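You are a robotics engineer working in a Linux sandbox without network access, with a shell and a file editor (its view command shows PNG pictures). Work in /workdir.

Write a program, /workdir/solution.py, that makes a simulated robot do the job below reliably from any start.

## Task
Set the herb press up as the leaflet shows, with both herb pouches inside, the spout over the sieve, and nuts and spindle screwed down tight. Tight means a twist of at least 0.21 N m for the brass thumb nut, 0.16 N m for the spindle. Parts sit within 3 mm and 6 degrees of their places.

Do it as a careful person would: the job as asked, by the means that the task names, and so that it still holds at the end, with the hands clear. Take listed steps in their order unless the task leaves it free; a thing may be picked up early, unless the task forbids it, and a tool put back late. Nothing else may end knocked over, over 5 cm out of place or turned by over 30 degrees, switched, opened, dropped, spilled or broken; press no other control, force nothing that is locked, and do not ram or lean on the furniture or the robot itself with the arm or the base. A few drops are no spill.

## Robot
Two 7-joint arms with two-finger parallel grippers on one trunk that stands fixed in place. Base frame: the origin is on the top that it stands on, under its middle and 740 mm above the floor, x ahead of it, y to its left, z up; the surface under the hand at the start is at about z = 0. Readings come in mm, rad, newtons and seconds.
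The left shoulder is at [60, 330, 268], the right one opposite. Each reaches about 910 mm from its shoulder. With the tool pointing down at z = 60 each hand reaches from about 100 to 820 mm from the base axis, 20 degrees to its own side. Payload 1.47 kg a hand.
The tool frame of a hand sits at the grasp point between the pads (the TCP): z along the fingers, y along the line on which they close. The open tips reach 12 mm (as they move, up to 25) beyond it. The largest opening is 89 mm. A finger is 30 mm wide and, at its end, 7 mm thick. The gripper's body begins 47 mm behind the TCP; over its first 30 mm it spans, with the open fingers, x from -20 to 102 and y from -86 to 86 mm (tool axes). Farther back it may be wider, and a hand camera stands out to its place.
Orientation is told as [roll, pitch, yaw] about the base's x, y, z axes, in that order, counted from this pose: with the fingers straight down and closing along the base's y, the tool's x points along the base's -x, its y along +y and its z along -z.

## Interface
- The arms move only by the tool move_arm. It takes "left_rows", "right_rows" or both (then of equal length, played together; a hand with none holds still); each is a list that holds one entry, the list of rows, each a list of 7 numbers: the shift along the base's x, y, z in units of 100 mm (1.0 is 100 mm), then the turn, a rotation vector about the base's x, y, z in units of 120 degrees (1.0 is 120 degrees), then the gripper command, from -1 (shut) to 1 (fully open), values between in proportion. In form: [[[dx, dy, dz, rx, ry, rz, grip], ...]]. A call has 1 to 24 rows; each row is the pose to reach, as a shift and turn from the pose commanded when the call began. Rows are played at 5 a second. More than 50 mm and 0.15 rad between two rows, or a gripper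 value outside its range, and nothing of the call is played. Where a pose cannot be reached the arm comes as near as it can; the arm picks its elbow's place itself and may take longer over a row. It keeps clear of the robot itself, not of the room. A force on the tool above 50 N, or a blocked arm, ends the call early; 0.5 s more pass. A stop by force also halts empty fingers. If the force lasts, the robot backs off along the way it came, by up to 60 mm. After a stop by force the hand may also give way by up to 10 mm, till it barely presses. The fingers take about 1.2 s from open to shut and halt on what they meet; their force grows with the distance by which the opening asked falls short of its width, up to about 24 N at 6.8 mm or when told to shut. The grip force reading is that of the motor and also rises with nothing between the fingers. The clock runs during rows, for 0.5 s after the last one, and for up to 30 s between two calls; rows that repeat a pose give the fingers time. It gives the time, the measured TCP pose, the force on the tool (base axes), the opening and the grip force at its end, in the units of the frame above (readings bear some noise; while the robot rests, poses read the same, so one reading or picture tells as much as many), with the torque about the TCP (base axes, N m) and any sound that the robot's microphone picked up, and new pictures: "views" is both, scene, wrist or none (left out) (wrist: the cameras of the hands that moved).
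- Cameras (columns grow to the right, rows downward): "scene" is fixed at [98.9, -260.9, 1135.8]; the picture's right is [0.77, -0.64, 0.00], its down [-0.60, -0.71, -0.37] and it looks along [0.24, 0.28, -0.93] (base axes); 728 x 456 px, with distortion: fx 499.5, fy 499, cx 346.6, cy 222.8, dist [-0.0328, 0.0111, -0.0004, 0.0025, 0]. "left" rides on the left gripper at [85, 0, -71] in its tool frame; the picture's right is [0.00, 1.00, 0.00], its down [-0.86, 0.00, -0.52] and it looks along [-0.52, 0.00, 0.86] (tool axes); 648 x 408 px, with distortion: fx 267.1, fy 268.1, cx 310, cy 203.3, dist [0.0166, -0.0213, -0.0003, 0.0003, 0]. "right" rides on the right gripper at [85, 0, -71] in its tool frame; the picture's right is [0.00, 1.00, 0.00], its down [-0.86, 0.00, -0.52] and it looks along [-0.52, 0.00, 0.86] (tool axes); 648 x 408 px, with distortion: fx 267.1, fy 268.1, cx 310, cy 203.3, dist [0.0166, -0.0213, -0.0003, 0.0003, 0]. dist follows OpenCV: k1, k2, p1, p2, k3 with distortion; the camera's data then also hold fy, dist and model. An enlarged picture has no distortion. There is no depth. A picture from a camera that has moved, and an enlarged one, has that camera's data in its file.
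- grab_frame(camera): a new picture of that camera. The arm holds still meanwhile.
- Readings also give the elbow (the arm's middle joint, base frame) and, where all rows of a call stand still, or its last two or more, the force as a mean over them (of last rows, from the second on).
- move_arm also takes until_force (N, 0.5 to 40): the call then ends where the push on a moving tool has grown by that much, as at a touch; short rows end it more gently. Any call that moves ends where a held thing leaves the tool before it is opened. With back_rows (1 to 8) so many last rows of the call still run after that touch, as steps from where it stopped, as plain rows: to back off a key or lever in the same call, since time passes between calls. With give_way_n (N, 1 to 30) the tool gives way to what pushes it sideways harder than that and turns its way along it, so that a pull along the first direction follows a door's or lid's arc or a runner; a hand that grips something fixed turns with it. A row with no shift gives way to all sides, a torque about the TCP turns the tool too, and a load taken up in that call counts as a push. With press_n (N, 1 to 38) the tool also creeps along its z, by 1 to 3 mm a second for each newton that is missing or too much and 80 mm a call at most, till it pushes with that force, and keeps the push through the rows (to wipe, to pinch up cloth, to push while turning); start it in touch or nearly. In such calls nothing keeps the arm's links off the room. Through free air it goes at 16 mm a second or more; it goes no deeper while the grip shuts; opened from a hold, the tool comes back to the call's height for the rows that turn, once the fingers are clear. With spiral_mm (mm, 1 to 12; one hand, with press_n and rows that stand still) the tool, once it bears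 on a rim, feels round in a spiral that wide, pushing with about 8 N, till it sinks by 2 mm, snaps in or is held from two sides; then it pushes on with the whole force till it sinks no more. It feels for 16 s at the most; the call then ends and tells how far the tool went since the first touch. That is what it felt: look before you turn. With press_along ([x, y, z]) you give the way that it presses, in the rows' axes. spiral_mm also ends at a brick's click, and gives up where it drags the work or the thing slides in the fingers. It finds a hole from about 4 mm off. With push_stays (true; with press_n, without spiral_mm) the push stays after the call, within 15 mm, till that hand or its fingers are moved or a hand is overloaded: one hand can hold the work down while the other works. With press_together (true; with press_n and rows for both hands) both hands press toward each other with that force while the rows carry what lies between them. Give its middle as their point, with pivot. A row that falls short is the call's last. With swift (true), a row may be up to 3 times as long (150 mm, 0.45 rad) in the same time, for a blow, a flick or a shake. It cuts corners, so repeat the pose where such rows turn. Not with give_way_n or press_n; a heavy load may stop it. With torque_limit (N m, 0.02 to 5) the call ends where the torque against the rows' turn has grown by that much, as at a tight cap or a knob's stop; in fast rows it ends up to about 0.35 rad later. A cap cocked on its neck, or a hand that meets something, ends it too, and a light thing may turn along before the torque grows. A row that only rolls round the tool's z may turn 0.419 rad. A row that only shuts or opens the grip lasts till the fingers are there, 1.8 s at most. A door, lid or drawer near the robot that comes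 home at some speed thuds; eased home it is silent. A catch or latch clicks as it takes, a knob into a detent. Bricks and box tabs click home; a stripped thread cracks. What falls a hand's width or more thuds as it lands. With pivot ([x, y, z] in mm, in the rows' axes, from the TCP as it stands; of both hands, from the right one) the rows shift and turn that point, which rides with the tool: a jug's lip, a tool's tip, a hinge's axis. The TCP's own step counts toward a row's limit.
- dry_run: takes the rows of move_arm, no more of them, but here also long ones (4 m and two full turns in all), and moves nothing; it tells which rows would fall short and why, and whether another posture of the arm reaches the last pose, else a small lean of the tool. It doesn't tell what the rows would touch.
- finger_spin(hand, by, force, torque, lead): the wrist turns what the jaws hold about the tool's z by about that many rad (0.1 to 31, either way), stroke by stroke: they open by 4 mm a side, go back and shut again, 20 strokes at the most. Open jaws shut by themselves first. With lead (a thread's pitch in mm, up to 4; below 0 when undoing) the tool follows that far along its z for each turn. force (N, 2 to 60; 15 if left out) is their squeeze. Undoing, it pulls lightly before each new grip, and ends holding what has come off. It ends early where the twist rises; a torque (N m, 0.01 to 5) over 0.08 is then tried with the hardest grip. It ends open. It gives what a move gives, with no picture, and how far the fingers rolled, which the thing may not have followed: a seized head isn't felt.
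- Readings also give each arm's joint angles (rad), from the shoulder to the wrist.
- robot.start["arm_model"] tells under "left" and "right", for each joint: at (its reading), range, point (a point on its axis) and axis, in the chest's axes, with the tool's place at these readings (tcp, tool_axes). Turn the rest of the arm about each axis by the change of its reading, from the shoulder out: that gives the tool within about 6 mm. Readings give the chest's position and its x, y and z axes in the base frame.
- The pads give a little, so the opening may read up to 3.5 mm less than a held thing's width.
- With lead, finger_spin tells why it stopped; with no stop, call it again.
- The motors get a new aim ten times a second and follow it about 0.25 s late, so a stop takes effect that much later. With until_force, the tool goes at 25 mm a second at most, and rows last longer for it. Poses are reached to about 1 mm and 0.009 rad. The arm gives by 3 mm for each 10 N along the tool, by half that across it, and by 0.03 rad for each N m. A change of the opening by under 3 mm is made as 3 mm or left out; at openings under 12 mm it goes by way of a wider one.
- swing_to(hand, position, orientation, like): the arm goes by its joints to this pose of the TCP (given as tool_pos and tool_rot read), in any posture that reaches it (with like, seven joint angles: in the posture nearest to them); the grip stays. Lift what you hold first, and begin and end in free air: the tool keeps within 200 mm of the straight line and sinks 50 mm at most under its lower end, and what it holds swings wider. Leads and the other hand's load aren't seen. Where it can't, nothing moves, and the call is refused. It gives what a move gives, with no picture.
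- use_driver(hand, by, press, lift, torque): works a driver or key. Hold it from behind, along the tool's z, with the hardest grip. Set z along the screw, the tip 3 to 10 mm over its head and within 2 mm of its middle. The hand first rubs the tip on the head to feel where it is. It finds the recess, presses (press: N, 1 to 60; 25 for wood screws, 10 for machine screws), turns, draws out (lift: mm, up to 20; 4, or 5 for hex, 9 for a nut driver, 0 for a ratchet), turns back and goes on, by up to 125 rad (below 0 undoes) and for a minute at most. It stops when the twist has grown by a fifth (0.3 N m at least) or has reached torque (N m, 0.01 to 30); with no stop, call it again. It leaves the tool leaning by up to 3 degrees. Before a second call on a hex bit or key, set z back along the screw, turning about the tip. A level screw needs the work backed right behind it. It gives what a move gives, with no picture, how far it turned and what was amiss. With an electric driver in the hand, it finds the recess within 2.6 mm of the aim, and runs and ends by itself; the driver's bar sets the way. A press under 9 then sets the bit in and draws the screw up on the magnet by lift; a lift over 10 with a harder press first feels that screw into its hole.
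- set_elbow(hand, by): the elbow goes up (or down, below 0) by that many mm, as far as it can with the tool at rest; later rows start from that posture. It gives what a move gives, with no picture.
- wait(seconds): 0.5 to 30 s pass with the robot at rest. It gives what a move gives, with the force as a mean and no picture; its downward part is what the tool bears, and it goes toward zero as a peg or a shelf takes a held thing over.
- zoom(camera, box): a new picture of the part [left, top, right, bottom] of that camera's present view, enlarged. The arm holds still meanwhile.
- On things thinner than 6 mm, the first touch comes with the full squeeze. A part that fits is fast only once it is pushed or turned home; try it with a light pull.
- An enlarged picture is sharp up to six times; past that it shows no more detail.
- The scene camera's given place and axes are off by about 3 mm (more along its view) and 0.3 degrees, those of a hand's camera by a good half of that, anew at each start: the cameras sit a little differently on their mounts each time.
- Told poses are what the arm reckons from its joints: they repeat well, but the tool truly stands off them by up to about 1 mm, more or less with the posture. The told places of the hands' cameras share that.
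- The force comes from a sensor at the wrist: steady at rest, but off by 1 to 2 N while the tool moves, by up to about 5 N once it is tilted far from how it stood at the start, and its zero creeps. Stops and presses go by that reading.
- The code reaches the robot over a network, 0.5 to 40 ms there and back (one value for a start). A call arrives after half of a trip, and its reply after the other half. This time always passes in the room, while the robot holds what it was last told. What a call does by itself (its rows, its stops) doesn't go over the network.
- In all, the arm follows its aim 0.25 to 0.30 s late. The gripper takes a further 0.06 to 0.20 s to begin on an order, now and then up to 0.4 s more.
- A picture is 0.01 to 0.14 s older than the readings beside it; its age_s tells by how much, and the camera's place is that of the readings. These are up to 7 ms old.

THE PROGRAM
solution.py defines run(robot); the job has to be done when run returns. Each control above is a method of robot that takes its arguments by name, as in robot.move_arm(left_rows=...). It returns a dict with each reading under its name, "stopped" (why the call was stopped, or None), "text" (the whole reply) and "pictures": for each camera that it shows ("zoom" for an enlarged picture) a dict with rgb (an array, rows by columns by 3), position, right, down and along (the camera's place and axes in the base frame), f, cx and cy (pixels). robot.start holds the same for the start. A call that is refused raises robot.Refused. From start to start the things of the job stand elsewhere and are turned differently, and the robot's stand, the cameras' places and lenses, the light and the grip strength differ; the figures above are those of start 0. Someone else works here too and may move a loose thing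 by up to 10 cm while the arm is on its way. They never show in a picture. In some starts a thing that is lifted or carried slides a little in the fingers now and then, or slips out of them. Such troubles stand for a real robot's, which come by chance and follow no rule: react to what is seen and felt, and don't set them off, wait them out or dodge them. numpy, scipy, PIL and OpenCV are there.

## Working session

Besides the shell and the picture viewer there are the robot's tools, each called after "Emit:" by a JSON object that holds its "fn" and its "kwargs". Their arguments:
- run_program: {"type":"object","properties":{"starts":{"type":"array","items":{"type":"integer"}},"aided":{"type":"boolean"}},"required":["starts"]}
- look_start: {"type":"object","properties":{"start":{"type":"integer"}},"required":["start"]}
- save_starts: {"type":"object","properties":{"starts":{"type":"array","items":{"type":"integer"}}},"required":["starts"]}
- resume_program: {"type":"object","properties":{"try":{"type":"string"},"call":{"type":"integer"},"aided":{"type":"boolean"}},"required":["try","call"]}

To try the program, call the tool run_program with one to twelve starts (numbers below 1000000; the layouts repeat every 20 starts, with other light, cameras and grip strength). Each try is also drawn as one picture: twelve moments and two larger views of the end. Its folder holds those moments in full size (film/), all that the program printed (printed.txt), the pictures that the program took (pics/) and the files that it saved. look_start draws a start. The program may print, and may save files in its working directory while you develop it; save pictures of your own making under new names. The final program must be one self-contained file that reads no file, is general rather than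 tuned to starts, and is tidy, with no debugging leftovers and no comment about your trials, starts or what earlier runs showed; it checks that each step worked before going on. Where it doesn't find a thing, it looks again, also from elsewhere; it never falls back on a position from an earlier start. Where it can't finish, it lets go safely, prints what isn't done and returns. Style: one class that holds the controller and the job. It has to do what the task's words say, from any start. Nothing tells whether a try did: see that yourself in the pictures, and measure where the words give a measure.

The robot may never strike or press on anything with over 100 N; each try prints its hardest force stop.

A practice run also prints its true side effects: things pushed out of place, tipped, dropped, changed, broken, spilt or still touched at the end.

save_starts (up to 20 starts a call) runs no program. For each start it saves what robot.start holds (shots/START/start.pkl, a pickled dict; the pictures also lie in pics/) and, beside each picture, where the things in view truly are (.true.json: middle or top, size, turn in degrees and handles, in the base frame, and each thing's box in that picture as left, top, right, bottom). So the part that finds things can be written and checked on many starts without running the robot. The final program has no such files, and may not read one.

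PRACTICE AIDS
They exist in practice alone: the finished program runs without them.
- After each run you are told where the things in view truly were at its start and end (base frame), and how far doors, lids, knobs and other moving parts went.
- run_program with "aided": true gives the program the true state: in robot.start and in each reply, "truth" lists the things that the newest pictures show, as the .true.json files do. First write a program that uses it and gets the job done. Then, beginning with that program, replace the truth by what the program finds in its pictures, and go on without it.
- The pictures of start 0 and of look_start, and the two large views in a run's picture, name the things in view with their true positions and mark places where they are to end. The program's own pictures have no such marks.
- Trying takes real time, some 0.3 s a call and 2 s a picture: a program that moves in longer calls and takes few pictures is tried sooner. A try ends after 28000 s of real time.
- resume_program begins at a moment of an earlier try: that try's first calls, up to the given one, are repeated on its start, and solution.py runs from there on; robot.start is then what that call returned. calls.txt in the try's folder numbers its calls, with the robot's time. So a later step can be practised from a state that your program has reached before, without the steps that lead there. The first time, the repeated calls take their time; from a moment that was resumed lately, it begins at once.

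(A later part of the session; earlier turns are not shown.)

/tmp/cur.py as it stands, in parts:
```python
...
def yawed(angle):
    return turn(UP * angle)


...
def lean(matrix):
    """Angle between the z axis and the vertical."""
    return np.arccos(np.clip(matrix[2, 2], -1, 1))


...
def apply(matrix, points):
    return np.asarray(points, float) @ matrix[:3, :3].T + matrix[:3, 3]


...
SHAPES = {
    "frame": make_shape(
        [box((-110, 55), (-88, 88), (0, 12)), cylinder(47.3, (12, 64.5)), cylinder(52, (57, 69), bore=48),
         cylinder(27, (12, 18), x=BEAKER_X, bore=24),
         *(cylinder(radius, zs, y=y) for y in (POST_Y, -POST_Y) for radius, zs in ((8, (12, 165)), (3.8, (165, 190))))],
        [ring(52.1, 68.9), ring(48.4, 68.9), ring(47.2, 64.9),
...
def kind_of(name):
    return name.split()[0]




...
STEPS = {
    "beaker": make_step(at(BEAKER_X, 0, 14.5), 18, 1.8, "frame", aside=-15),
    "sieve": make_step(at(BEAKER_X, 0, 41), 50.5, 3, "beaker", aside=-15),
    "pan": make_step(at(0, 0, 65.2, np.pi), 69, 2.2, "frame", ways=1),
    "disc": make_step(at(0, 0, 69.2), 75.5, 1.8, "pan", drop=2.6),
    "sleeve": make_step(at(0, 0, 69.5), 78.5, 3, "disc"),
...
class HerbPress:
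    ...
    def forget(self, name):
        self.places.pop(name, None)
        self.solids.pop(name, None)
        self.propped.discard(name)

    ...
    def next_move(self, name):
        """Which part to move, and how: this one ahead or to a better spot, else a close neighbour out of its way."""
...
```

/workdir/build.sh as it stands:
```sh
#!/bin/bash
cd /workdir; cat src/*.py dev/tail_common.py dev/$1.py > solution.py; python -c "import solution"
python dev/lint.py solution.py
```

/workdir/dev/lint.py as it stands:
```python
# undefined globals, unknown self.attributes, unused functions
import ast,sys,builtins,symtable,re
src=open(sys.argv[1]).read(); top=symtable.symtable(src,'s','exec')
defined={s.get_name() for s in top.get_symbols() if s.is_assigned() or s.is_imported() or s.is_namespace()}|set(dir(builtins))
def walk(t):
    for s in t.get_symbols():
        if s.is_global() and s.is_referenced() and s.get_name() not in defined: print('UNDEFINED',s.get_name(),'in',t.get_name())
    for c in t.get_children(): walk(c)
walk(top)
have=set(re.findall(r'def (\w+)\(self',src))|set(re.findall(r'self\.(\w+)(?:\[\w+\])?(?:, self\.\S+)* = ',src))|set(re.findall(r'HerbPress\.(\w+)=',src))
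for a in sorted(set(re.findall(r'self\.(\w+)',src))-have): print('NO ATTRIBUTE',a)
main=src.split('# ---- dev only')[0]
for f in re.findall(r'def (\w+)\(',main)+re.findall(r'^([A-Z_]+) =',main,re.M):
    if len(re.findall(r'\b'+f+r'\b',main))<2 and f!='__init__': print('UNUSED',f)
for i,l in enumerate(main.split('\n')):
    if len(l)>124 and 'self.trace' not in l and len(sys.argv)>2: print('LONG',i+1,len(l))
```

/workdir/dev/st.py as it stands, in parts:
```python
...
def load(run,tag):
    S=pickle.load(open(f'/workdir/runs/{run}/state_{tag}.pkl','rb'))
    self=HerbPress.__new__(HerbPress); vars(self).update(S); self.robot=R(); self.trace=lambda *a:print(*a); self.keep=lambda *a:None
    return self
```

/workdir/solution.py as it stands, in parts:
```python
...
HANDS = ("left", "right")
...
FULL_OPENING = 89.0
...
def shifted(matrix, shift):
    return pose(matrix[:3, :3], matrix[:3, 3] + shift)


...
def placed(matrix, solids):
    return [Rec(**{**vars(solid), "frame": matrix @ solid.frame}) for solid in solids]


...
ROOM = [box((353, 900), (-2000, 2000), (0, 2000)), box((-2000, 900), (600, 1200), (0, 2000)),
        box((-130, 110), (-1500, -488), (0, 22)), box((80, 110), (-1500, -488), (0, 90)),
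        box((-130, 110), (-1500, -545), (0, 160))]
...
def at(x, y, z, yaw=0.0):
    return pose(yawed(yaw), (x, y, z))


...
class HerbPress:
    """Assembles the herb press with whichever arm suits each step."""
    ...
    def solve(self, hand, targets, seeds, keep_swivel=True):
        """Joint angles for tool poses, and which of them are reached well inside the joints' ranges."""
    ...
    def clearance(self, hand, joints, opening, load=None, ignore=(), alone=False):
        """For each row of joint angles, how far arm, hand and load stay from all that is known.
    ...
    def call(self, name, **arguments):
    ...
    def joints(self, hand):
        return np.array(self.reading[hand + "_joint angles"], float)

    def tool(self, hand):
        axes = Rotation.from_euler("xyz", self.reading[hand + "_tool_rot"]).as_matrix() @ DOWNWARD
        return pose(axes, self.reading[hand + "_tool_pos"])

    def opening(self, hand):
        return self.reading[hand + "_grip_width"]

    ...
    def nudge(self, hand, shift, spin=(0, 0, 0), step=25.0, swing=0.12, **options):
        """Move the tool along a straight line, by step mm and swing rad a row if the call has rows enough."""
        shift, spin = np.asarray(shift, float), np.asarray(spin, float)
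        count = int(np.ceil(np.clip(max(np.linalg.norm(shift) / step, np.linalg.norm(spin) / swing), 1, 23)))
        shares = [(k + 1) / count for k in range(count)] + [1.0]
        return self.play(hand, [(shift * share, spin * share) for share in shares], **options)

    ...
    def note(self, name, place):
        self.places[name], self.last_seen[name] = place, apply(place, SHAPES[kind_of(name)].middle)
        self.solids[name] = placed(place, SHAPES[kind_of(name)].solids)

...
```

```bash
cd /workdir; cat src/30_survey.py; sed -n 1,60p src/40_sight.py
```

```text
    # ------------------------------------------------------------------ looking

    def note(self, name, place):
        self.places[name], self.last_seen[name] = place, apply(place, SHAPES[kind_of(name)].middle)
        self.solids[name] = placed(place, SHAPES[kind_of(name)].solids)

    def forget(self, name):
        self.places.pop(name, None)
        self.solids.pop(name, None)
        self.propped.discard(name)

    def screens(self, *but):
        """All known solids but those of the named things."""
        return [solid for name, solids in self.solids.items() if name not in but for solid in solids]

    def unexplained(self, shot, name, error=np.eye(4)):
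        """The shot without the edges of all known things but the named one."""
        return without_edges(shot, [(SHAPES[kind_of(other)], error @ place)
                                    for other, place in self.places.items() if other != name])

    def learn_seat(self, hand, camera):
        """Split a camera's told place into its seat on the tool and a steady offset from the tool's reading."""
        lens, tool = self.lens[hand], self.tool(hand)
        lens.rows = np.vstack([lens.rows, np.hstack([tool[:3, :3], np.eye(3), (camera - tool)[:3, 3:]])])
        lens.seat[:3, 3], lens.offset = np.linalg.lstsq(lens.rows[:, :6], lens.rows[:, 6], rcond=None)[0].reshape(2, 3)

    def snap(self, hand, window):
        """A shot of that window of the hand camera's view."""
        picture = self.call("zoom", camera=hand, box=[round(float(v)) for v in window])["pictures"]["zoom"]
        shot = make_shot(picture, self.mount[hand])
        self.learn_seat(hand, shot.told)
        shot.hand, shot.tool = hand, shot.told @ np.linalg.inv(self.lens[hand].seat)
        shot.screens = placed(shot.tool, hand_solids(self.opening(hand))[:-2])
        self.keep("snap", shot, picture)
        return shot

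    def look(self, hand, points, margin=14):
        """A shot that is filled by the points, with a margin in mm."""
        lens = self.lens[hand]
        view = Rec(camera=self.tool(hand) @ lens.seat, focal=lens.focal, centre=lens.centre)
        pixels = project(view, (points[:, None] + margin * np.vstack([np.eye(3), -np.eye(3)])).reshape(-1, 3))
        low, high = pixels.min(0).clip(0, lens.size), pixels.max(0).clip(0, lens.size)
        finest = lens.focal / np.linalg.norm(points.mean(0) - view.camera[:3, 3]) / 3.5     # 3.5 pixels a mm
        size = lens.size * np.clip(((high - low) / lens.size).max(), min(max(finest, 0.25), 1), 1)
        corner = ((low + high - size) / 2).clip(0, lens.size - size)
        return self.snap(hand, [*corner, *(corner + size)])

    def overview(self, hand, y, near, jitter=0.0):
        """Two wide shots from high above, of the bench near the robot or of its far part."""
        x, z, pitch = (320, 350, 0.55) if near else (360, 380, 0.0)
        origin = np.array([x, y, z]) + jitter * self.rng.uniform(-1, 1, 3) * [1, 1, 0]
        routes = [[pose(yawed(a) @ turn([0, pitch, 0]) @ DOWNWARD, origin)] for a in np.linspace(-0.45, 0.45, 7)]
        self.solids["anything"] = [box((100, 700), (-700, 700), (0, 165))]
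        options = self.rate(hand, routes, self.opening(hand), alone=True)
        try:
            require(options, "no posture")
            self.go(hand, options[0].joints)
        except RuntimeError:
            return []
        finally:
            del self.solids["anything"]
        width, height = self.lens[hand].size
        return [self.snap(hand, [left * width, 0, (left + 0.57) * width, 0.64 * height]) for left in (0, 0.43)]

    def overviews(self, jitter=0.0):
        sides = {"right": -230, "left": self.places["frame"][1, 3] + 270}
        return [shot for near in (False, True) for hand in sides
                for shot in self.overview(hand, sides[hand], near, jitter)]

    def find(self, shots, names, least=0.5, lost=None, around=None):
        """Find the named things in the shots, the surest first. Gives the names that are still missing.

        Things of the lost kind may have tumbled. In shots from around a spot, they may also lie on other things.
        """
        for name in names:
            self.forget(name)
        screens = self.screens() + [cylinder(68, (0, 90), *chain.points[0, :2]) for chain in self.chains.values()]
        bench = grid((380, 720, 0), 3) + [380, 40, 0]
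        block = bench[distance_to(self.solids["block"][0], bench) < 1] if "block" in self.solids else bench[:0]
        for solid in screens:
            bench = bench[distance_to(solid, bench + 5 * UP) > 7]
        found = [sighting for kind in dict.fromkeys(map(kind_of, names))
                 for rests, spots in ((SHAPES[kind].rests[:None if kind == lost else 1], bench),
                                      (SHAPES[kind].perches, block))
                 for rest in rests for shot in shots for sighting in sightings(shot, kind, rest, spots, screens)]
        if around is not None:
            for shot in shots:
                shot.wiped = self.unexplained(shot, names[0])
            found = [confirmed(shots, sighting, screens) for sighting in surest(found, 10)]
            if all(sighting.score < 0.7 for sighting in found):
                found += [confirmed(shots, start, screens) for start in propped_sightings(shots, lost, around, screens)]
            for _ in range(2):
                found += [confirmed(shots, start, screens)
                          for best in surest(found, 1) if best.propped for start in jiggled(best)]
            self.trace("   propped", [(apply(f.place, SHAPES[f.kind].middle).round(), round(np.degrees(lean(f.place))), round(float(f.score), 2), f.propped) for f in sorted(found, key=lambda f: -f.score)[:3]])
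        missing = list(names)
        while found := [s for s in found if s.score > least and s.kind in map(kind_of, missing)]:
            best = max(found, key=lambda sighting: sighting.score)
            name = next(name for name in missing if kind_of(name) == best.kind)
            self.note(name, best.place)
            if best.propped:
                self.propped.add(name)
            self.trace("found", name, self.last_seen[name], round(np.degrees(lean(best.place))), round(best.score, 2))
            missing.remove(name)
            found = [s for s in found if s is not best and not overlaps(s, best.kind, best.place)]
        return missing

    def find_fixture(self, shots, kind):
        """Find the leaflet or the block, which stand to the right of the press. False if no shot shows it."""
        shape, screens, results = SHAPES[kind], self.screens(kind), []
        guess = apply(self.places["frame"], FIXTURES[kind].near)
        for shot in shots:
            if in_view(shot, guess[None]).all():
                place = search(shot, shape, [pose(yawed(a), guess) for a in np.arange(-0.14, 0.15, 0.02)],
                               FIXTURES[kind].reach, 3, screens)
                place = fit([shot], shape, place, (4, 4, 0.5, 0.002, 0.002, 0.03), screens)
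                score, share = judge(shot, shape, place, screens)
                results.append((score * min(1, 2 * share), place))
        score, place = max(results, key=lambda result: result[0], default=(0, None))
        if score > 0.5:
            self.trace("found", kind, place[:3, 3], round(score, 2))
            self.note(kind, place)
        return score > 0.5

    def calibrate(self, hand):
        """Learn the camera's seat on the hand from shots of the frame with the wrist rolled three ways."""
        frame, shape, screens = self.places["frame"], SHAPES["frame"], self.screens("frame")
        routes = [[frame @ pose(yawed(a) @ DOWNWARD, (-15, 0, 250))] for a in np.arange(0, 6.2, 0.8)]
        options = self.rate(hand, routes, self.opening(hand), alone=True)
        require(options, f"the {hand} arm cannot reach the press")
        joints, shots = options[0].joints[0].copy(), []
        for roll in np.array([2.1, 0, -2.1]) * np.copysign(1, self.joints(hand)[6]):
            joints[6] = roll
            self.go(hand, joints[None])
            shots.append(self.look(hand, apply(frame, shape.bounds[shape.bounds[:, 2] < 70]), 4))
        guesses = [shifted(frame, z * UP) for z in np.arange(-9, 10, 1.5)]
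        seen = [fit([shot], shape, search(shot, shape, guesses, (12, 12, 0), 1.5, screens),
                    (3, 3, 3, 0.01, 0.01, 0.02), screens) for shot in shots]
        rates = np.vstack([np.hstack([np.eye(3)[:, :2], -shot.camera[:3, :3]]) for shot in shots])
        x, y, *offset = np.linalg.lstsq(rates, np.concatenate([place[:3, 3] for place in seen]), rcond=None)[0]
        frame = pose(yawed(np.mean([heading(place) for place in seen])), (x, y, 0))
        for shot in shots:
            shot.camera = shot.camera @ pose(np.eye(3), offset)
        for _ in range(2):
            frame = fit(shots, shape, frame, (3, 3, 0.2, 0.002, 0.002, 0.01), screens, (2, 2, 2, 0.005, 0.005, 0.005))
        scores = [judge(shot, shape, frame, screens)[0] for shot in shots]
        self.trace("calibrated", hand, frame[:3, 3], turn_between(np.eye(3), frame[:3, :3]) * 57.3, np.round(scores, 2))
        [self.keep("calib", shot, [("frame", frame)]) for shot in shots]
        require(np.mean(scores) > 0.6, f"the {hand} camera does not make out the frame")
        self.mount[hand] = np.linalg.inv(shots[0].told) @ shots[0].camera
        self.trace("mount", self.mount[hand][:3, 3], turn_between(np.eye(3), self.mount[hand][:3, :3]) * 57.3)
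        self.note("frame", pose(yawed(heading(frame)), frame[:3, 3] * [1, 1, 0]))

    def survey(self):
        """Find the press and what stands round it, calibrate both cameras on it, and find the parts."""
        shots = []
        self.solids["room"] = [box((-2000, 2000), (480, 1200), (0, 2000))]
        for hand, y in (("right", -230), ("right", -60), ("left", 200)):
            shots += self.overview(hand, y, near=False)
            if not self.find(shots[-2:], ["frame"], 0.55):
                break
        require("frame" in self.places, "the press frame was not found")
        self.solids["room"] = placed(self.places["frame"], ROOM)
        shots += self.overview("right", -230, near=True)
        for near in (False, True):
            shots += self.overview("left", self.places["frame"][1, 3] + 270, near)
        for kind in FIXTURES:
            found = self.find_fixture(shots, kind) or self.find_fixture(self.overviews(60), kind)
            require(found, f"the {kind} was not found")
        for hand in HANDS:
            self.persist(self.calibrate, hand)
        for shot in shots:
            shot.camera = shot.told @ self.mount[shot.hand]
        self.find_fixture(shots, "block")
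        if self.find(shots, list(STEPS)):
            self.find(shots + self.overviews(70), list(STEPS))

    # ------------------------------------------------------------------ close looks

    def sight(self, shot, name, guesses, reach, spread, screens, pivot=None):
        """The place of a thing that the shot shows near one of the guesses, and how well it shows there."""
        shape = SHAPES[kind_of(name)]
        if name == "pan":       # only its small lugs and spout tell how it is turned
            guesses = [guess @ at(0, 0, 0, a) for guess in guesses for a in np.arange(-0.14, 0.15, 0.02)]
        place = search(shot, shape, guesses, (reach, reach, 0), reach / 7, screens)
        spread = (*spread[:5], spread[5] if shape.turns or abs(place[2, 2]) < 0.98 else 1e-4)
        place = fit([shot], shape, place, spread, screens, pivot=pivot)
        self.keep("sight", shot, [(name, place)])
        return place, judge(shot, shape, place, screens)[0]

    def sight_base(self, shot, base, screens):
        """Where the shot shows the frame or the block. What is in the press is noted as moving with the frame."""
        known = self.places[base]
        seen, score = self.sight(shot, base, [known], 3.5 if base == "frame" else 7,
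                                 (1.5, 1.5, 0.7, 0.002, 0.002, 0.01), screens + self.screens(base))
        self.trace("  ", base, seen[:3, 3] - known[:3, 3], round(score, 2))
        if score < 0.5:
            return known
        moved = at(*seen[:2, 3], 0, heading(seen)) @ np.linalg.inv(known)
        for name in [base] + (self.in_press if base == "frame" else []):
            self.note(name, moved @ self.places[name])
        return seen

    def sight_part(self, shot, name):
        """Where the shot shows a loose part that was known before, or None."""
        known, screens = self.places[name], self.screens(name)
        if name in self.propped:
            place, score = self.sight(shot, close_up(kind_of(name)), [known], 7, (2, 2, 1, 0.03, 0.03, 0.03), screens)
        elif lean(known) > 0.2:
            tilt, reach = (0.1, 14) if name == "spindle" else (0.01, 7)
            guesses = swivelled(SHAPES[kind_of(name)], known, np.arange(-0.12, 0.13, 0.03))
            place, score = self.sight(shot, name, guesses, reach, (3, 3, 1.5, tilt, tilt, 0.1), screens)
            if name == "spindle" and lean(known) < 2:
                knob, bearing = apply(place, SHAPES[name].middle), np.arctan2(-place[1, 2], -place[0, 2])
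                guesses = [at(*knob[:2], 0, bearing + yaw) @ rest
                           for yaw in np.arange(-0.14, 0.15, 0.02) for rest in SHAPES["threaded"].rests]
                place, score = self.sight(shot, "threaded", guesses, 4.9, (1, 1, 0.7, 0.02, 0.02, 0.02), screens)
        elif name == "spindle":
            hole = apply(self.sight_base(shot, "block", []), 17 * UP)
            guesses = [at(*hole[:2], 4, heading(known) + a) for a in np.arange(-0.5, 0.55, 0.1)]
            place = search(shot, SHAPES[name], guesses, (8, 8, 0), 1, screens)
            slant = turn(np.cross(UP, place[:3, 3] - hole) / 66)
            guess = pose(slant, hole - slant @ hole) @ at(*hole[:2], 4, heading(place))
            place, score = self.sight(shot, name, [guess], 0.7, (0.4, 0.4, 0.7, 0.05, 0.05, 0.1), screens, hole)
        else:
            tilt = 0.05 if lean(known) > 0.03 else 0.003
            place, score = self.sight(shot, name, [known], 8.4, (3, 3, 1, tilt, tilt, 0.06), screens)
        self.trace("   seen", place[:3, 3], place[:3, 3] - known[:3, 3], round(lean(place), 3), round(score, 2))
        return place if score > (0.35 if kind_of(name) == "pouch" else 0.4) else None

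    def sight_load(self, shot):
        """Where the shot shows the held part: as it was gripped, unless it has slid or swung in the fingers."""
        held, spread = self.held, (1.5, 1.5, 1.2, 0.03, 0.03, 0.03)
        kind = "threaded" if held.name == "spindle" and abs(held.place[2, 2]) < 0.95 else kind_of(held.name)
        rolls = np.arange(-0.5, 0.55, 0.1) if held.name == "spindle" else [0]
        place, score = self.sight(shot, kind, [shot.tool @ held.place @ at(0, 0, 0, a) for a in rolls], 2.1, spread, [])
```

Emit:
{"fn": "save_starts", "kwargs": {"starts": [115]}}

```text
shots/115: start.pkl, pics/000_scene.true.json, pics/000_right.true.json, pics/000_left.true.json
```

```bash
cd /workdir; cp solution.py /tmp/final_037.py; cat > dev/t_col.py <<'E'
def boot(robot,start,frame):
    S=pickle.load(open(f'/workdir/shots/{start}/start.pkl','rb'))
    self=HerbPress(Rec(start=S)); self.robot=robot; self.reading=robot.start; self.call('wait',seconds=0.5)
    self.aim={h:self.tool(h) for h in HANDS}; self.grip={h:float(np.clip(2*self.opening(h)/FULL_OPENING-1,-1,1)) for h in HANDS}
    self.note('frame',at(*frame,0)); self.solids['room']=placed(self.places['frame'],ROOM)
    return self
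def run(robot):
    self=boot(robot,115,(346,-110)); h='right'
    print(self.tool(h).round(2), self.joints(h), self.opening(h))
    def dry(shift,spin=(0,0,0),grip=None,n=8):
        rows=[[*(np.array(shift)*k/n/100).tolist(),*(np.array(spin)*min(1,2*k/n)/2.094).tolist(),self.grip[h] if grip is None else grip] for k in range(1,n+1)]
        r=robot.dry_run(right_rows=[rows]); print(shift,spin,grip,{k:v for k,v in r.items() if k!='pictures'})
    z=self.tool(h)[2,3]
    dry((0,0,27-z)); dry((0,0,27-z),grip=-1)
    for d in (5,10,20,30): dry((d*.93,-d*.36,27-z))
    js=self.solve(h,np.array([shifted(self.tool(h),[0,0,k*(27-z)]) for k in np.linspace(0,1,6)]),np.tile(self.joints(h),(6,1)))[0]
    print(js); print(self.clearance(h,js,44,None,('bench',),True))
    self.nudge(h,(0,0,27-z),until_force=5); print(self.reading['text']); print(self.clearance(h,self.joints(h)[None],44,None,('bench',),True))
E
./build.sh t_col
```

```text
(no output)
```

Emit:
{"fn": "resume_program", "kwargs": {"try": "037_start115", "call": 311, "aided": true}}

```text
start 115: the program ran to its end; ended at 481 s after 8 calls; force stops 0; side effects: none; picture: runs/039_start115/film.png
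truly, at the start (base frame, mm): white beaker middle [380.0, 74.0, 18.0], turned 63.0 degrees; red sieve middle [577.0, -64.0, 11.0], turned 178.0 degrees; drip pan middle [482.0, 247.0, 12.0], turned 75.0 degrees; drain disc middle [248.0, 286.0, 5.0], turned 83.0 degrees; perforated sleeve middle [502.0, -55.0, 31.0], turned -99.0 degrees; herb pouch middle [449.0, 128.0, 10.0], turned -88.0 degrees; herb pouch middle [275.0, 63.0, 10.0], turned 95.0 degrees; white plunger middle [172.0, -178.0, 18.0], turned -76.0 degrees; green crossbar middle [233.0, -422.0, 8.0], turned 70.0 degrees; brass thumb nut middle [436.0, -295.0, 38.0], turned 90.0 degrees; brass thumb nut middle [436.0, -345.0, 38.0], turned 90.0 degrees; spindle middle [358.0, -293.0, 23.0], turned 137.0 degrees; press frame middle [319.0, -110.0, 95.0], turned -90.0 degrees; press leaflet middle [599.0, -378.0, 133.0], turned -90.0 degrees
truly, at the end (base frame, mm): white beaker middle [267.0, -110.0, 33.0], turned -177.0 degrees; red sieve middle [268.0, -110.0, 52.0], turned 178.0 degrees; drip pan middle [330.0, -110.0, 78.0], turned -90.0 degrees; drain disc middle [346.0, -111.0, 74.0], turned 23.0 degrees; perforated sleeve middle [346.0, -110.0, 101.0], turned -119.0 degrees; herb pouch middle [346.0, -110.0, 89.0], turned -122.0 degrees; herb pouch middle [346.0, -110.0, 109.0], turned 17.0 degrees; white plunger middle [346.0, -111.0, 137.0], turned 164.0 degrees; green crossbar middle [187.0, -379.0, 8.0], turned 68.0 degrees; brass thumb nut middle [436.0, -295.0, 38.0], turned 90.0 degrees; brass thumb nut middle [436.0, -345.0, 38.0], turned 90.0 degrees; spindle middle [358.0, -293.0, 23.0], turned 137.0 degrees; press frame middle [319.0, -110.0, 95.0], turned -90.0 degrees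; stepped side middle [301.0, -739.0, 76.0], turned 0.0 degrees; yellow price strip middle [241.0, -735.0, 22.0], turned -90.0 degrees; stepped side middle [371.0, -739.0, 76.0], turned 0.0 degrees
 [99.0, 119.0]}, {'name': 'white plunger', 'centre': [346.0, -111.0, 137.0], 'size': [50.0, 50.0, 36.0], 'yaw': 164.0, 'tilt': 0, 'foot_top_z': [119.0, 155.0]}, {'name': 'green crossbar', 'centre': [187.0, -379.0, 8.0], 'size': [170.0, 28.0, 16.0], 'yaw': 68.0, 'tilt': 0, 'foot_top_z': [0.0, 16.0]}, {'name': 'brass thumb nut', 'centre': [436.0, -295.0, 38.0], 'size': [30.0, 30.0, 16.0], 'yaw': 90.0, 'tilt': 0, 'foot_top_z': [30.0, 46.0]}, {'name': 'brass thumb nut', 'centre': [436.0, -345.0, 38.0], 'size': [30.0, 30.0, 16.0], 'yaw': 90.0, 'tilt': 0, 'foot_top_z': [30.0, 46.0]}, {'name': 'spindle', 'centre': [358.0, -293.0, 23.0], 'size': [52.0, 45.0, 88.0], 'yaw': 137.0, 'tilt': 90, 'foot_top_z': [0.0, 45.0]}, {'name': 'press frame', 'centre': [319.0, -110.0, 95.0], 'size': [176.0, 165.0, 190.0], 'yaw': -90.0, 'tilt': 0, 'foot_top_z': [0.0, 190.0]}, {'name': 'stepped side', 'centre': [301.0, -739.0, 76.0], 'size': [6.0, 122.0, 144.0], 'yaw': 0.0, 'tilt': 0, 'foot_top_z': [5.0, 148.0]}, {'name': 'yellow price strip', 'centre': [241.0, -735.0, 22.0], 'size': [180.0, 4.0, 36.0], 'yaw': -90.0, 'tilt': 0, 'foot_top_z': [4.0, 40.0]}, {'name': 'stepped side', 'centre': [371.0, -739.0, 76.0], 'size': [6.0, 122.0, 144.0], 'yaw': 0.0, 'tilt': 0, 'foot_top_z': [5.0, 148.0]}]}
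[[ 0.48 -0.67 -0.    3.02 -0.44  1.38  2.65]
 [ 0.46 -0.61 -0.    3.04 -0.45  1.3   2.68]
 [ 0.45 -0.53 -0.    3.06 -0.48  1.21  2.72]
 [ 0.43 -0.44 -0.    3.07 -0.51  1.12  2.76]
 [ 0.41 -0.34 -0.    3.07 -0.55  1.03  2.81]
 [ 0.39 -0.23 -0.    3.06 -0.6   0.94  2.86]]
[13.36 12.28 11.3  11.48  7.62  2.67]
t: 480.8
left_tool_pos: [131.8, 166.5, 636.3]
left_tool_rot: [0.072, -0.105, 0.284]
left_ft_force: [0.0, -0.3, 0.0]
left_moment: [0.07, -0.01, -0.01]
left_grip_width: 57.9
left_finger_force: 0.0
left_joint angles: [0.518, -0.309, 0.408, 0.906, -0.005, 2.548, -1.951]
left_elbow: [12.0, 332.9, 562.0]
right_tool_pos: [190.7, -370.8, 61.0]
right_tool_rot: [0.005, 0.698, 1.178]
right_ft_force: [-0.6, 0.0, 0.6]
right_moment: [0.07, -0.1, 0.03]
right_grip_width: 35.5
right_finger_force: 0.0
right_joint angles: [0.428, -0.435, 0.0, 3.063, -0.504, 1.121, 2.758]
right_elbow: [-9.0, -361.1, 556.1]
right hand out of reach, approached as far as the arm can: row 3 (row 3: the arm would meet the robot's body; short by 13.0 mm and 0.0 rad)
right joints allow a turn about the tool's z of: [0.349, -4.538]
chest position: [-0.0, -0.1, 267.8]
chest axes: [[1.0, 0.0, 0.0], [0.0, 1.0, 0.0], [0.0, 0.0, 1.0]]
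[12.]
```

```bash
cd /workdir; cut -c1-700 runs/039_start115/printed.txt | sed "s/'truth'.*//" | head -24
```

```text
[[  -0.29   -0.92   -0.25  190.5 ]
 [  -0.71    0.38   -0.59 -371.1 ]
 [   0.64    0.     -0.77  111.7 ]
 [   0.      0.      0.      1.  ]] [ 0.47 -0.67 -0.    3.02 -0.44  1.38  2.65] 35.5
(0, 0, np.float64(-84.7)) (0, 0, 0) None {'stopped': None, 'text': "right hand would fall short: row 6, 7, 8 (row 6: the arm would meet the robot's body; short by 13.0 mm and 0.0 rad; no clear posture reaches the last pose from here; it does with the tool turned by [-0.122, 0.209, -0.122] rad about the base axes)", 'right hand would fall short': "row 6, 7, 8 (row 6: the arm would meet the robot's body; short by 13.0 mm and 0.0 rad; no clear posture reaches the last pose from here; it does with the tool turned by [-0.122, 0.209, -0.122] rad about the base axes)", 
(0, 0, np.float64(-84.7)) (0, 0, 0) -1 {'stopped': None, 'text': "right hand would fall short: row 6, 7, 8 (row 6: the arm would meet the robot's body; short by 13.0 mm and 0.0 rad; no clear posture reaches the last pose from here; it does with the tool turned by [-0.122, 0.209, -0.122] rad about the base axes)", 'right hand would fall short': "row 6, 7, 8 (row 6: the arm would meet the robot's body; short by 13.0 mm and 0.0 rad; no clear posture reaches the last pose from here; it does with the tool turned by [-0.122, 0.209, -0.122] rad about the base axes)", 
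(4.65, -1.7999999999999998, np.float64(-84.7)) (0, 0, 0) None {'stopped': None, 'text': "right hand would fall short: row 6, 7, 8 (row 6: the arm would meet the robot's body; short by 9.0 mm and 0.0 rad; no clear posture reaches the last pose from here; it does with the tool turned by [-0.244, 0.105, 0.0] rad about the base axes)", 'right hand would fall short': "row 6, 7, 8 (row 6: the arm would meet the robot's body; short by 9.0 mm and 0.0 rad; no clear posture reaches the last pose from here; it does with the tool turned by [-0.244, 0.105, 0.0] rad about the base axes)", 
(9.3, -3.5999999999999996, np.float64(-84.7)) (0, 0, 0) None {'stopped': None, 'text': 'every row is in reach', 'every row is in reach': '', 
(18.6, -7.199999999999999, np.float64(-84.7)) (0, 0, 0) None {'stopped': None, 'text': 'every row is in reach', 'every row is in reach': '', 
(27.900000000000002, -10.799999999999999, np.float64(-84.7)) (0, 0, 0) None {'stopped': None, 'text': 'every row is in reach', 'every row is in reach': '', 
[[ 0.48 -0.67 -0.    3.02 -0.44  1.38  2.65]
 [ 0.46 -0.61 -0.    3.04 -0.45  1.3   2.68]
 [ 0.45 -0.53 -0.    3.06 -0.48  1.21  2.72]
 [ 0.43 -0.44 -0.    3.07 -0.51  1.12  2.76]
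 [ 0.41 -0.34 -0.    3.07 -0.55  1.03  2.81]
 [ 0.39 -0.23 -0.    3.06 -0.6   0.94  2.86]]
[13.36 12.28 11.3  11.48  7.62  2.67]
t: 480.8
left_tool_pos: [131.8, 166.5, 636.3]
left_tool_rot: [0.072, -0.105, 0.284]
left_ft_force: [0.0, -0.3, 0.0]
left_moment: [0.07, -0.01, -0.01]
left_grip_width: 57.9
left_finger_force: 0.0
```

```bash
cd /workdir; cat dev/pl1.py | head -50; cat dev/fake.py | head -40; sed -n 60,188p src/40_sight.py; grep -n "^def kind_of" -A4 src/*.py; grep -n '"crossbar": make_shape' -A8 src/12_shapes.py
```

```text
import sys,pickle,re,time,glob,json,numpy as np
import subprocess; subprocess.run('cat /workdir/src/*.py > /tmp/cur.py',shell=True); sys.path.insert(0,'/tmp')
from cur import *
np.set_printoptions(precision=2,suppress=True,linewidth=200)
HerbPress.trace=lambda s,*a:print(*a)
run='/workdir/runs/034_start77'
S=pickle.load(open(f'{run}/state_plunger.pkl','rb')); self=HerbPress.__new__(HerbPress); vars(self).update(S)
for n,P in list(self.places.items()): self.note(n,P)
self.forget('plunger')
Z=[l.split()[0] for l in open(f'{run}/calls.txt') if l.split()[-1]=='zoom']; P=sorted(glob.glob(f'{run}/pics/*_zoom.png')); M=dict(zip(Z,P))
def shot(i,hand):
    pic=json.load(open(M[str(i)][:-3]+'json')); pic['rgb']=cv2.imread(M[str(i)])[...,::-1]
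    s=make_shot(pic,self.mount[hand]); s.hand=hand; s.tool=s.told@np.linalg.inv(self.lens[hand].seat); s.screens=placed(s.tool,hand_solids(70)[:-2]); s.wiped=self.unexplained(s,'plunger'); s.rgb=pic['rgb']; return s
def best_hand(i):
    sh=[shot(i,h) for h in HANDS]
    return max(sh,key=lambda s: judge(s,SHAPES['frame'],self.places['frame'],self.screens('frame'))[0])
shape=SHAPES['plunger']; screens=self.screens(); ims=[]
for ids in ((354,357,360),(411,414,417),(437,442,445)):
    shots=[best_hand(i) for i in ids]
    R=turn([0,-np.radians(128),0]); G=pose(R,self.places['frame'][:3,3]+[-57,0,102]-R@shape.middle)
    for _ in range(2): G=fit(shots,shape,G,(3,3,3,.1,.1,.1),screens)
    print(ids,apply(G,shape.middle)-self.places['frame'][:3,3],np.degrees(lean(G)))
    for s in shots:
        pts=patch_of('plunger',G); v=sample(s.colour,project(s,pts[None]))[0]
        print('  judge',np.round(judge(s,shape,G,screens),2),'wiped',np.round(judge(s.wiped,shape,G,screens)[0],2),'tint',colour_score(s,shape,pts[None]).round(2),np.median(v,0),'rated',round(rated(s,'plunger',G,screens).score,2))
        im=np.ascontiguousarray(s.rgb[...,::-1]); e=apply(G,visible_edges(s,shape,G,screens)[0][0])
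        for p in project(s,e): cv2.circle(im,np.round(p).astype(int),1,(0,0,255),-1)
        c=np.round(project(s,apply(G,shape.middle))).astype(int); im=cv2.copyMakeBorder(im,110,110,110,110,0); ims.append(cv2.resize(im[c[1]:c[1]+220,c[0]:c[0]+220],(440,440)))
    if len(sys.argv)>1:
        t=time.time(); self.find(shots,['plunger'],.52,'plunger',(self.places['frame'][:3,3]+[-29,2,0])); self.forget('plunger'); print(time.time()-t)
cv2.imwrite('/workdir/dev/a.png',np.vstack([np.hstack(ims[i:i+3]) for i in range(0,len(ims),3)]))
D=pickle.load(open('/workdir/dev/tv.pkl','rb'))
if not any('77' in d['run'] for d in D):
    for ids in ((354,357,360),(411,414,417),(437,442,445)):
        V=[]
        for i in ids:
            s=best_hand(i); pic=json.load(open(M[str(i)][:-3]+'json')); pic['rgb']=s.rgb.copy()
            V.append(dict(pic=pic,tool=s.tool,w=70,hand=s.hand,mount=self.mount[s.hand],places=dict(self.places)))
        D.append(dict(views=V,name='plunger',run='034_start77',truth=dict(centre=self.places['frame'][:3,3]+[-58,0,98],tilt=128),line=''))
    pickle.dump(D,open('/workdir/dev/tv.pkl','wb'))
import pickle,sys,numpy as np
sys.path.insert(0,'/workdir')
import solution as S
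from scipy.spatial.transform import Rotation
import json
def truth(n):
    T={}
    for c in ('scene','left','right'):
        for t in json.load(open(f'/workdir/shots/{n%20}/pics/000_{c}.true.json'))['things']: T[(t['name'],tuple(t['centre']))]=t
    extra={8:[('red sieve',125,175,11)],9:[],11:[('white plunger',129,-216,18)]}
    return list(T.values())+[dict(name=e[0],centre=list(e[1:]),yaw=0,tilt=0) for e in extra.get(n%20,[])]
class Fake:
    class Refused(Exception): pass
    def __init__(s,n):
        s.start=pickle.load(open(f'/workdir/shots/{n}/start.pkl','rb')); s.start['truth']=truth(n); s.r=dict(s.start)
    def swing_to(s,hand,position,orientation,like):
        s.r=dict(s.r); s.r[hand+'_tool_pos']=position; s.r[hand+'_tool_rot']=orientation; s.r[hand+'_joint angles']=like; return s.r
    def wait(s,seconds): return s.r
    def zoom(s,camera,box): return dict(pictures=dict(zoom=None))
if __name__=='__main__':
    S.dump=lambda *a:None
    for n in map(int,sys.argv[1:]): S.run(Fake(n))
        place, score = self.sight(shot, kind, [shot.tool @ held.place @ at(0, 0, 0, a) for a in rolls], 2.1, spread, [])
        pads = shot.tool @ raised(12)
        swung = [shifted(pads @ pose(turn([0, swing, 0]), (0, 0, 0)) @ np.linalg.inv(pads) @ place, -4 * UP)
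                 for swing in np.arange(-0.3, 0.31, 0.015 if kind == "threaded" else 0.05)]
        slid = search(shot, SHAPES[kind], swung, (8, 0, 8), 0.8, axes=pads[:3, :3])
        other, other_score = self.sight(shot, kind, [slid], 0.7, spread, [])
        self.trace("   alternative", round(score, 2), round(other_score, 2), (other - place)[:3, 3]) if other_score > score + 0.03 else None
        if other_score > score + 0.1:
            place, score = other, other_score
        change = np.linalg.inv(shot.tool) @ place
        self.trace("   load", change[:3, 3] - held.place[:3, 3], turn_between(held.place[:3, :3], change[:3, :3]) * 57.3, round(score, 2))
        require(score > (0.33 if kind == "pouch" else 0.42), "it does not show in the fingers")
        held.place = change
        self.load[held.hand] = placed(change, SHAPES[kind_of(held.name)].solids)
        return place

    def seat_of(self, name):
        """A part's place in the press, centred on the part that takes it."""
        step = STEPS[name]
        seat = self.places["frame"] @ step.seat
        if step.support in self.in_press:
            seat[:2, 3] = self.places[step.support][:2, 3]
        return seat

    def sight_pouch(self, shot, name, seat):
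        """Note a pouch where the plain top within its rim shows in the sleeve. False if none lies that high."""
        rim, inner, top = (edges[:, in_view(shot, edges[0], self.screens(name))] for edges in
                           (apply(seat, ring(radius, z)) for radius, z in ((21.7, 18), (19.5, 18), (18, 20))))
        mouth = apply(self.places["sleeve"], SHAPES["sleeve"].patch[:1])
        olive = [sample(shot.colour, project(shot, points))[0, :, 2] > 0.14 for points in (top[:1], mouth)]
        if min(len(edges[0]) for edges in (rim, inner, top)) < 10 or olive[0].mean() < 0.85 or olive[1].mean() > 0.2:
            return False
        self.trace("   olive", olive[0].mean(), olive[1].mean())
        shifts = grid((3.6, 3.6, 0), 0.3)
        shifts = shifts[np.linalg.norm(shifts, axis=1) < 3.6]
        rough = sample(shot.areas[1], project(shot, inner[0] + shifts[:, None])).mean(1)
        scores = edge_score(shot, rim, shifts, 0.2) - 1.5 * rough
        self.note(name, shifted(self.seat_of(name), shifts[scores.argmax()]))
        self.trace("   seated", name, (self.places[name] - self.places["frame"])[:2, 3])
        return True

    def sight_seated(self, hand, name, heights=(0,), reach=2.8, spread=(1.5, 1.5, 0.4, 0.02, 0.02, 0.05)):
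        """Look for a part at these heights over its seat and note it there. False if it does not show."""
        shape = SHAPES[kind_of(name)]
        self.note(name, self.seat_of(name))
        shot = self.look(hand, np.vstack([apply(self.places[name] @ raised(z), shape.bounds) for z in heights]
                                         + [apply(self.places["frame"], ring(50, 65)[0])]), 8)
        error = raised(self.sight_base(shot, "frame", [])[2, 3])
        seat, screens = error @ self.seat_of(name), self.screens(name)
        if kind_of(name) == "pouch":
            return self.sight_pouch(shot, name, seat)
        rolls = np.arange(0, 1, 0.13) if name == "spindle" else [0]
        guesses = [seat @ at(0, 0, z, a) for z in heights for a in rolls]
        seen, score = self.sight(shot, name, guesses, reach, spread, screens)
        self.note(name, np.linalg.inv(error) @ seen)
        patch = apply(seen, shape.patch[0])
        patch = patch[in_view(shot, patch, screens)]
        tint = colour_score(shot, shape, patch[None])[0] if len(patch) else 0
        fresh = judge(self.unexplained(shot, name, error), shape, seen, screens)[0]
        face_up = name != "disc" or edge_score(shot, apply(seen, shape.marks), grid((1, 1, 0), 0.5)).max() > 0.35
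        self.trace("   seated", name, self.off_seat(name)[:3, 3], turn_between(np.eye(3), self.off_seat(name)[:3, :3]) * 57.3, np.round([score, fresh, tint, face_up], 2))
        return score > 0.42 and fresh > 0.3 and tint > 0.3 and face_up

    def sight_screwed(self, hand, name):
        """How high a part stands over its seat on its thread."""
        heights = np.arange(-4 * STEPS[name].thread.bears, STEPS[name].drop + 6, 1.5)
        for attempt in range(3):
            hand = self.hover_seat(name) if attempt else hand
            if self.sight_seated(hand, name, heights, 0.7, (0.4, 0.4, 2, 0.02, 0.02, 0.1)):
                return self.off_seat(name)[2, 3]
        return None

    def off_seat(self, name):
        return np.linalg.inv(self.places["frame"] @ STEPS[name].seat) @ self.places[name]

    def hover(self, spot, heights, bearing=None):
        """Bring a hand to where its camera sees a spot from above, best from that bearing. Gives the hand."""
        routes = [[at(*spot[:2], z, a) @ pose(turn([0, tilt, 0]) @ DOWNWARD, (back * (spot[2] - z), 0, 0))]
                  for a in np.arange(0, 6.2, 0.5) for z in heights for tilt, back in ((0, 0), (0.3, 0), (0, 0.3))]
        options = [option for hand in HANDS for option in self.rate(hand, routes, FULL_OPENING, alone=True)]
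        require(options, "no arm reaches over it")
        for option in options if bearing is not None else ():
            eye = apply(option.route[0], self.lens[option.hand].seat[:3, 3])
            option.cost += np.linalg.norm((eye - spot - 110 * yawed(bearing)[0])[:2]) / 25
        option = min(options, key=lambda option: option.cost)
        self.go(option.hand, option.joints)
        if self.opening(option.hand) < 40:
            self.set_opening(option.hand, 70)
        return option.hand

    def hover_seat(self, name):
        seat = self.seat_of(name)[:3, 3]
        return self.hover(seat + self.rng.uniform(-25, 25, 3), (max(seat[2] + 130, 240),))

    def find_around(self, name, spot, least):
        """Look for a part, however it lies, from three sides of a spot. False if it does not show."""
        kind, before, spot, shots = kind_of(name), self.places.get(name), spot * [1, 1, 0], []
        for bearing in self.rng.uniform(0, 7) + np.array([0, 2.1, 4.2]):
            with contextlib.suppress(RuntimeError):
                shots.append(self.look(self.hover(spot, (250, 290, 330), bearing), spot[None], 150))
        if not shots:
            return before is not None
        if self.find(shots, [name], least, kind, spot):
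            return False
        shape, close = SHAPES[kind], self.look(shots[-1].hand, self.last_seen[name][None], 65)
        place = self.places[name]
        if kind == "crossbar":
            self.note(name, max((place, turned_over(shape, place)), key=lambda face: collar_shows(shots, face)))
            self.trace("   collar", [round(collar_shows(shots, face)) for face in (place, turned_over(shape, place))], self.places[name][:3, 2])
        elif shape.marks is not None and abs(place[2, 2]) > 0.8:
            plain, marked = sorted((place, turned_over(shape, place)),
                                   key=lambda face: apply(face, shape.marks)[0, :, 2].mean())
            score = edge_score(close, apply(marked, shape.marks), grid((2.5, 2.5, 0), 0.5)).max()
            self.trace("   marks", round(score, 2))
            self.note(name, marked if score > 0.4 else plain)
        elif kind == "disc" and before is not None and place[:3, 2] @ before[:3, 2] < 0:
            self.note(name, turned_over(shape, place))      # on its edge, its outline does not tell the faces apart
        return True

    def look_for(self, name):
        """Find a part again: by turns round the spot where it was, and all over the bench."""
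        spot, loose = self.last_seen.get(name), [other for other in STEPS if other not in self.in_press]
        for jitter, least in ((0, 0.52), (60, 0.47), (75, 0.42)):
            if spot is not None and self.find_around(name, spot, least):
                return
            self.find(self.overviews(jitter), loose, least, kind_of(name))
            if name in self.places and self.find_around(name, self.last_seen[name], least):
                return
        raise RuntimeError(f"the {name} was not found")
src/12_shapes.py:310:def kind_of(name):
src/12_shapes.py-311-    return name.split()[0]
src/12_shapes.py-312-
src/12_shapes.py-313-
100:    "crossbar": make_shape(
101-        [box((-14, 14), (-85, 85), (0, 16))],
102-        [ring(12.1, 16),
103-         *(ring(radius, z, y=y) for radius, y in ((6.35, 0), (4.5, POST_Y), (4.5, -POST_Y)) for z in (0, 16)),
104-         *(rectangle((-14, 14), (-85, 85), z) for z in (0, 16)),
105-         *(line((x, y, 0), (x, y, 16)) for x in (-14, 14) for y in (-85, 85))],
106-        colour=GREEN, patch=ring(15, 16), turns=2, tilts=(0, 90, 180)),
107-    "nut": make_shape(
108-        [cylinder(14.7, (5, 16), bore=4.35), cylinder(9, (0, 5), bore=4.35)],
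```

```bash
cd /workdir; cat > dev/col1.py <<'E'
import sys,pickle,time,numpy as np
import subprocess; subprocess.run('cat /workdir/src/*.py > /tmp/cur.py',shell=True); sys.path.insert(0,'/tmp')
from cur import *
np.set_printoptions(precision=2,suppress=True,linewidth=200)
HerbPress.trace=lambda s,*a:None
name=sys.argv[1]; run='/workdir/runs/036_start87'
S=pickle.load(open(f'{run}/state_{name}.pkl','rb')); self=HerbPress.__new__(HerbPress); vars(self).update(S)
for n,P in list(self.places.items()):
    self.note(n,P)
    if n in STEPS and n not in self.in_press and not n.startswith('nut'): self.forget(n)
print('frame',self.places['frame'][:3,3])
col=self.chains['right'].points[0]*[1,1,0]; print(col)
shape=SHAPES[kind_of(name)]
for b in eval(sys.argv[2]):
  for r in eval(sys.argv[3]):
    out=[]; t=time.time()
    for y in eval(sys.argv[4]):
        p=col+r*yawed(np.radians(b))[:,0]; P=at(*p,np.radians(b+y))@shape.rests[0]
        if np.linalg.norm((apply(P,shape.bounds)-col)[:,:2],axis=1).min()<66: out.append('      -      '); continue
        self.note(name,P); m=self.next_move(name)
        out.append(f"{m[1].hand[0]} g{m[1].gap:3.0f} t{np.pi-lean(m[1].route[-1]):.1f} q{m[1].joints[:,3].max():.2f} {'A' if m[2].step.base else 'R'} o{m[1].grasp.tool[1,3]:.0f}" if m else '    NONE     ')
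    print(b,r,' | '.join(out),round(time.time()-t),flush=True)
E
timeout 280 python dev/col1.py crossbar "(-21,40)" "(100,120,136,160,190)" "(0,45,90)" > /tmp/c1.txt & timeout 280 python dev/col1.py spindle "(-21,40)" "(110,136,160,190)" "(0,90,180)" > /tmp/c2.txt; wait; cat /tmp/c1.txt /tmp/c2.txt
```

```text
frame [396.66 -60.9    0.  ]
[  60.1 -329.9    0. ]
-21 100     NONE      |       -       |       -       0
-21 120     NONE      | r g 13 t0.7 q2.91 R o9 |       -       1
-21 136 r g  3 t0.7 q3.07 R o9 | r g 27 t0.5 q3.01 R o4 |       -       3
-21 160 r g 21 t0.7 q3.02 R o9 | r g 41 t0.5 q2.96 R o4 | r g 31 t0.5 q2.88 R o-4 3
-21 190 r g 44 t0.3 q3.06 R o1 | r g 41 t0.5 q2.86 R o4 | r g 46 t0.3 q2.97 R o1 4
40 100     NONE      |       -       |       -       0
40 120     NONE      | r g 13 t0.7 q2.91 R o9 |       -       1
40 136 r g  3 t0.7 q3.07 R o9 | r g 27 t0.5 q3.01 R o-4 |       -       4
40 160 r g 21 t0.7 q3.02 R o9 | r g 31 t0.5 q2.95 R o-4 | r g 19 t0.5 q2.88 R o-4 5
40 190 r g 35 t0.7 q2.94 R o9 | r g 31 t0.5 q2.85 R o-4 | r g 34 t0.3 q2.93 R o1 6
frame [396.39 -59.4    0.  ]
[  60.1 -329.9    0. ]
-21 110 r g 33 t0.5 q2.92 R o0 | r g 24 t0.3 q3.08 R o-10 |       -       3
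-21 136 r g 49 t0.3 q3.02 R o0 | r g 50 t0.3 q3.01 R o-10 |       -       5
-21 160 r g 52 t0.3 q2.96 R o0 | r g 17 t0.8 q2.98 A o0 | r g 24 t0.6 q2.81 A o0 3
-21 190 r g 52 t0.3 q2.91 R o0 | r g 37 t0.8 q2.92 A o0 | r g 24 t0.6 q2.71 A o0 4
40 110 r g 25 t0.5 q2.92 R o0 | r g 24 t0.3 q3.08 R o-10 |       -       3
40 136 r g 48 t0.3 q3.02 R o0 | r g 50 t0.3 q3.01 R o-10 |       -       6
40 160 r g 42 t0.3 q2.96 R o0 | r g 17 t0.8 q2.98 A o0 | r g 35 t0.6 q2.81 A o0 5
40 190 r g 28 t0.3 q2.91 R o0 | r g 37 t0.8 q2.92 A o0 | r g 26 t0.4 q2.89 A o0 6
```

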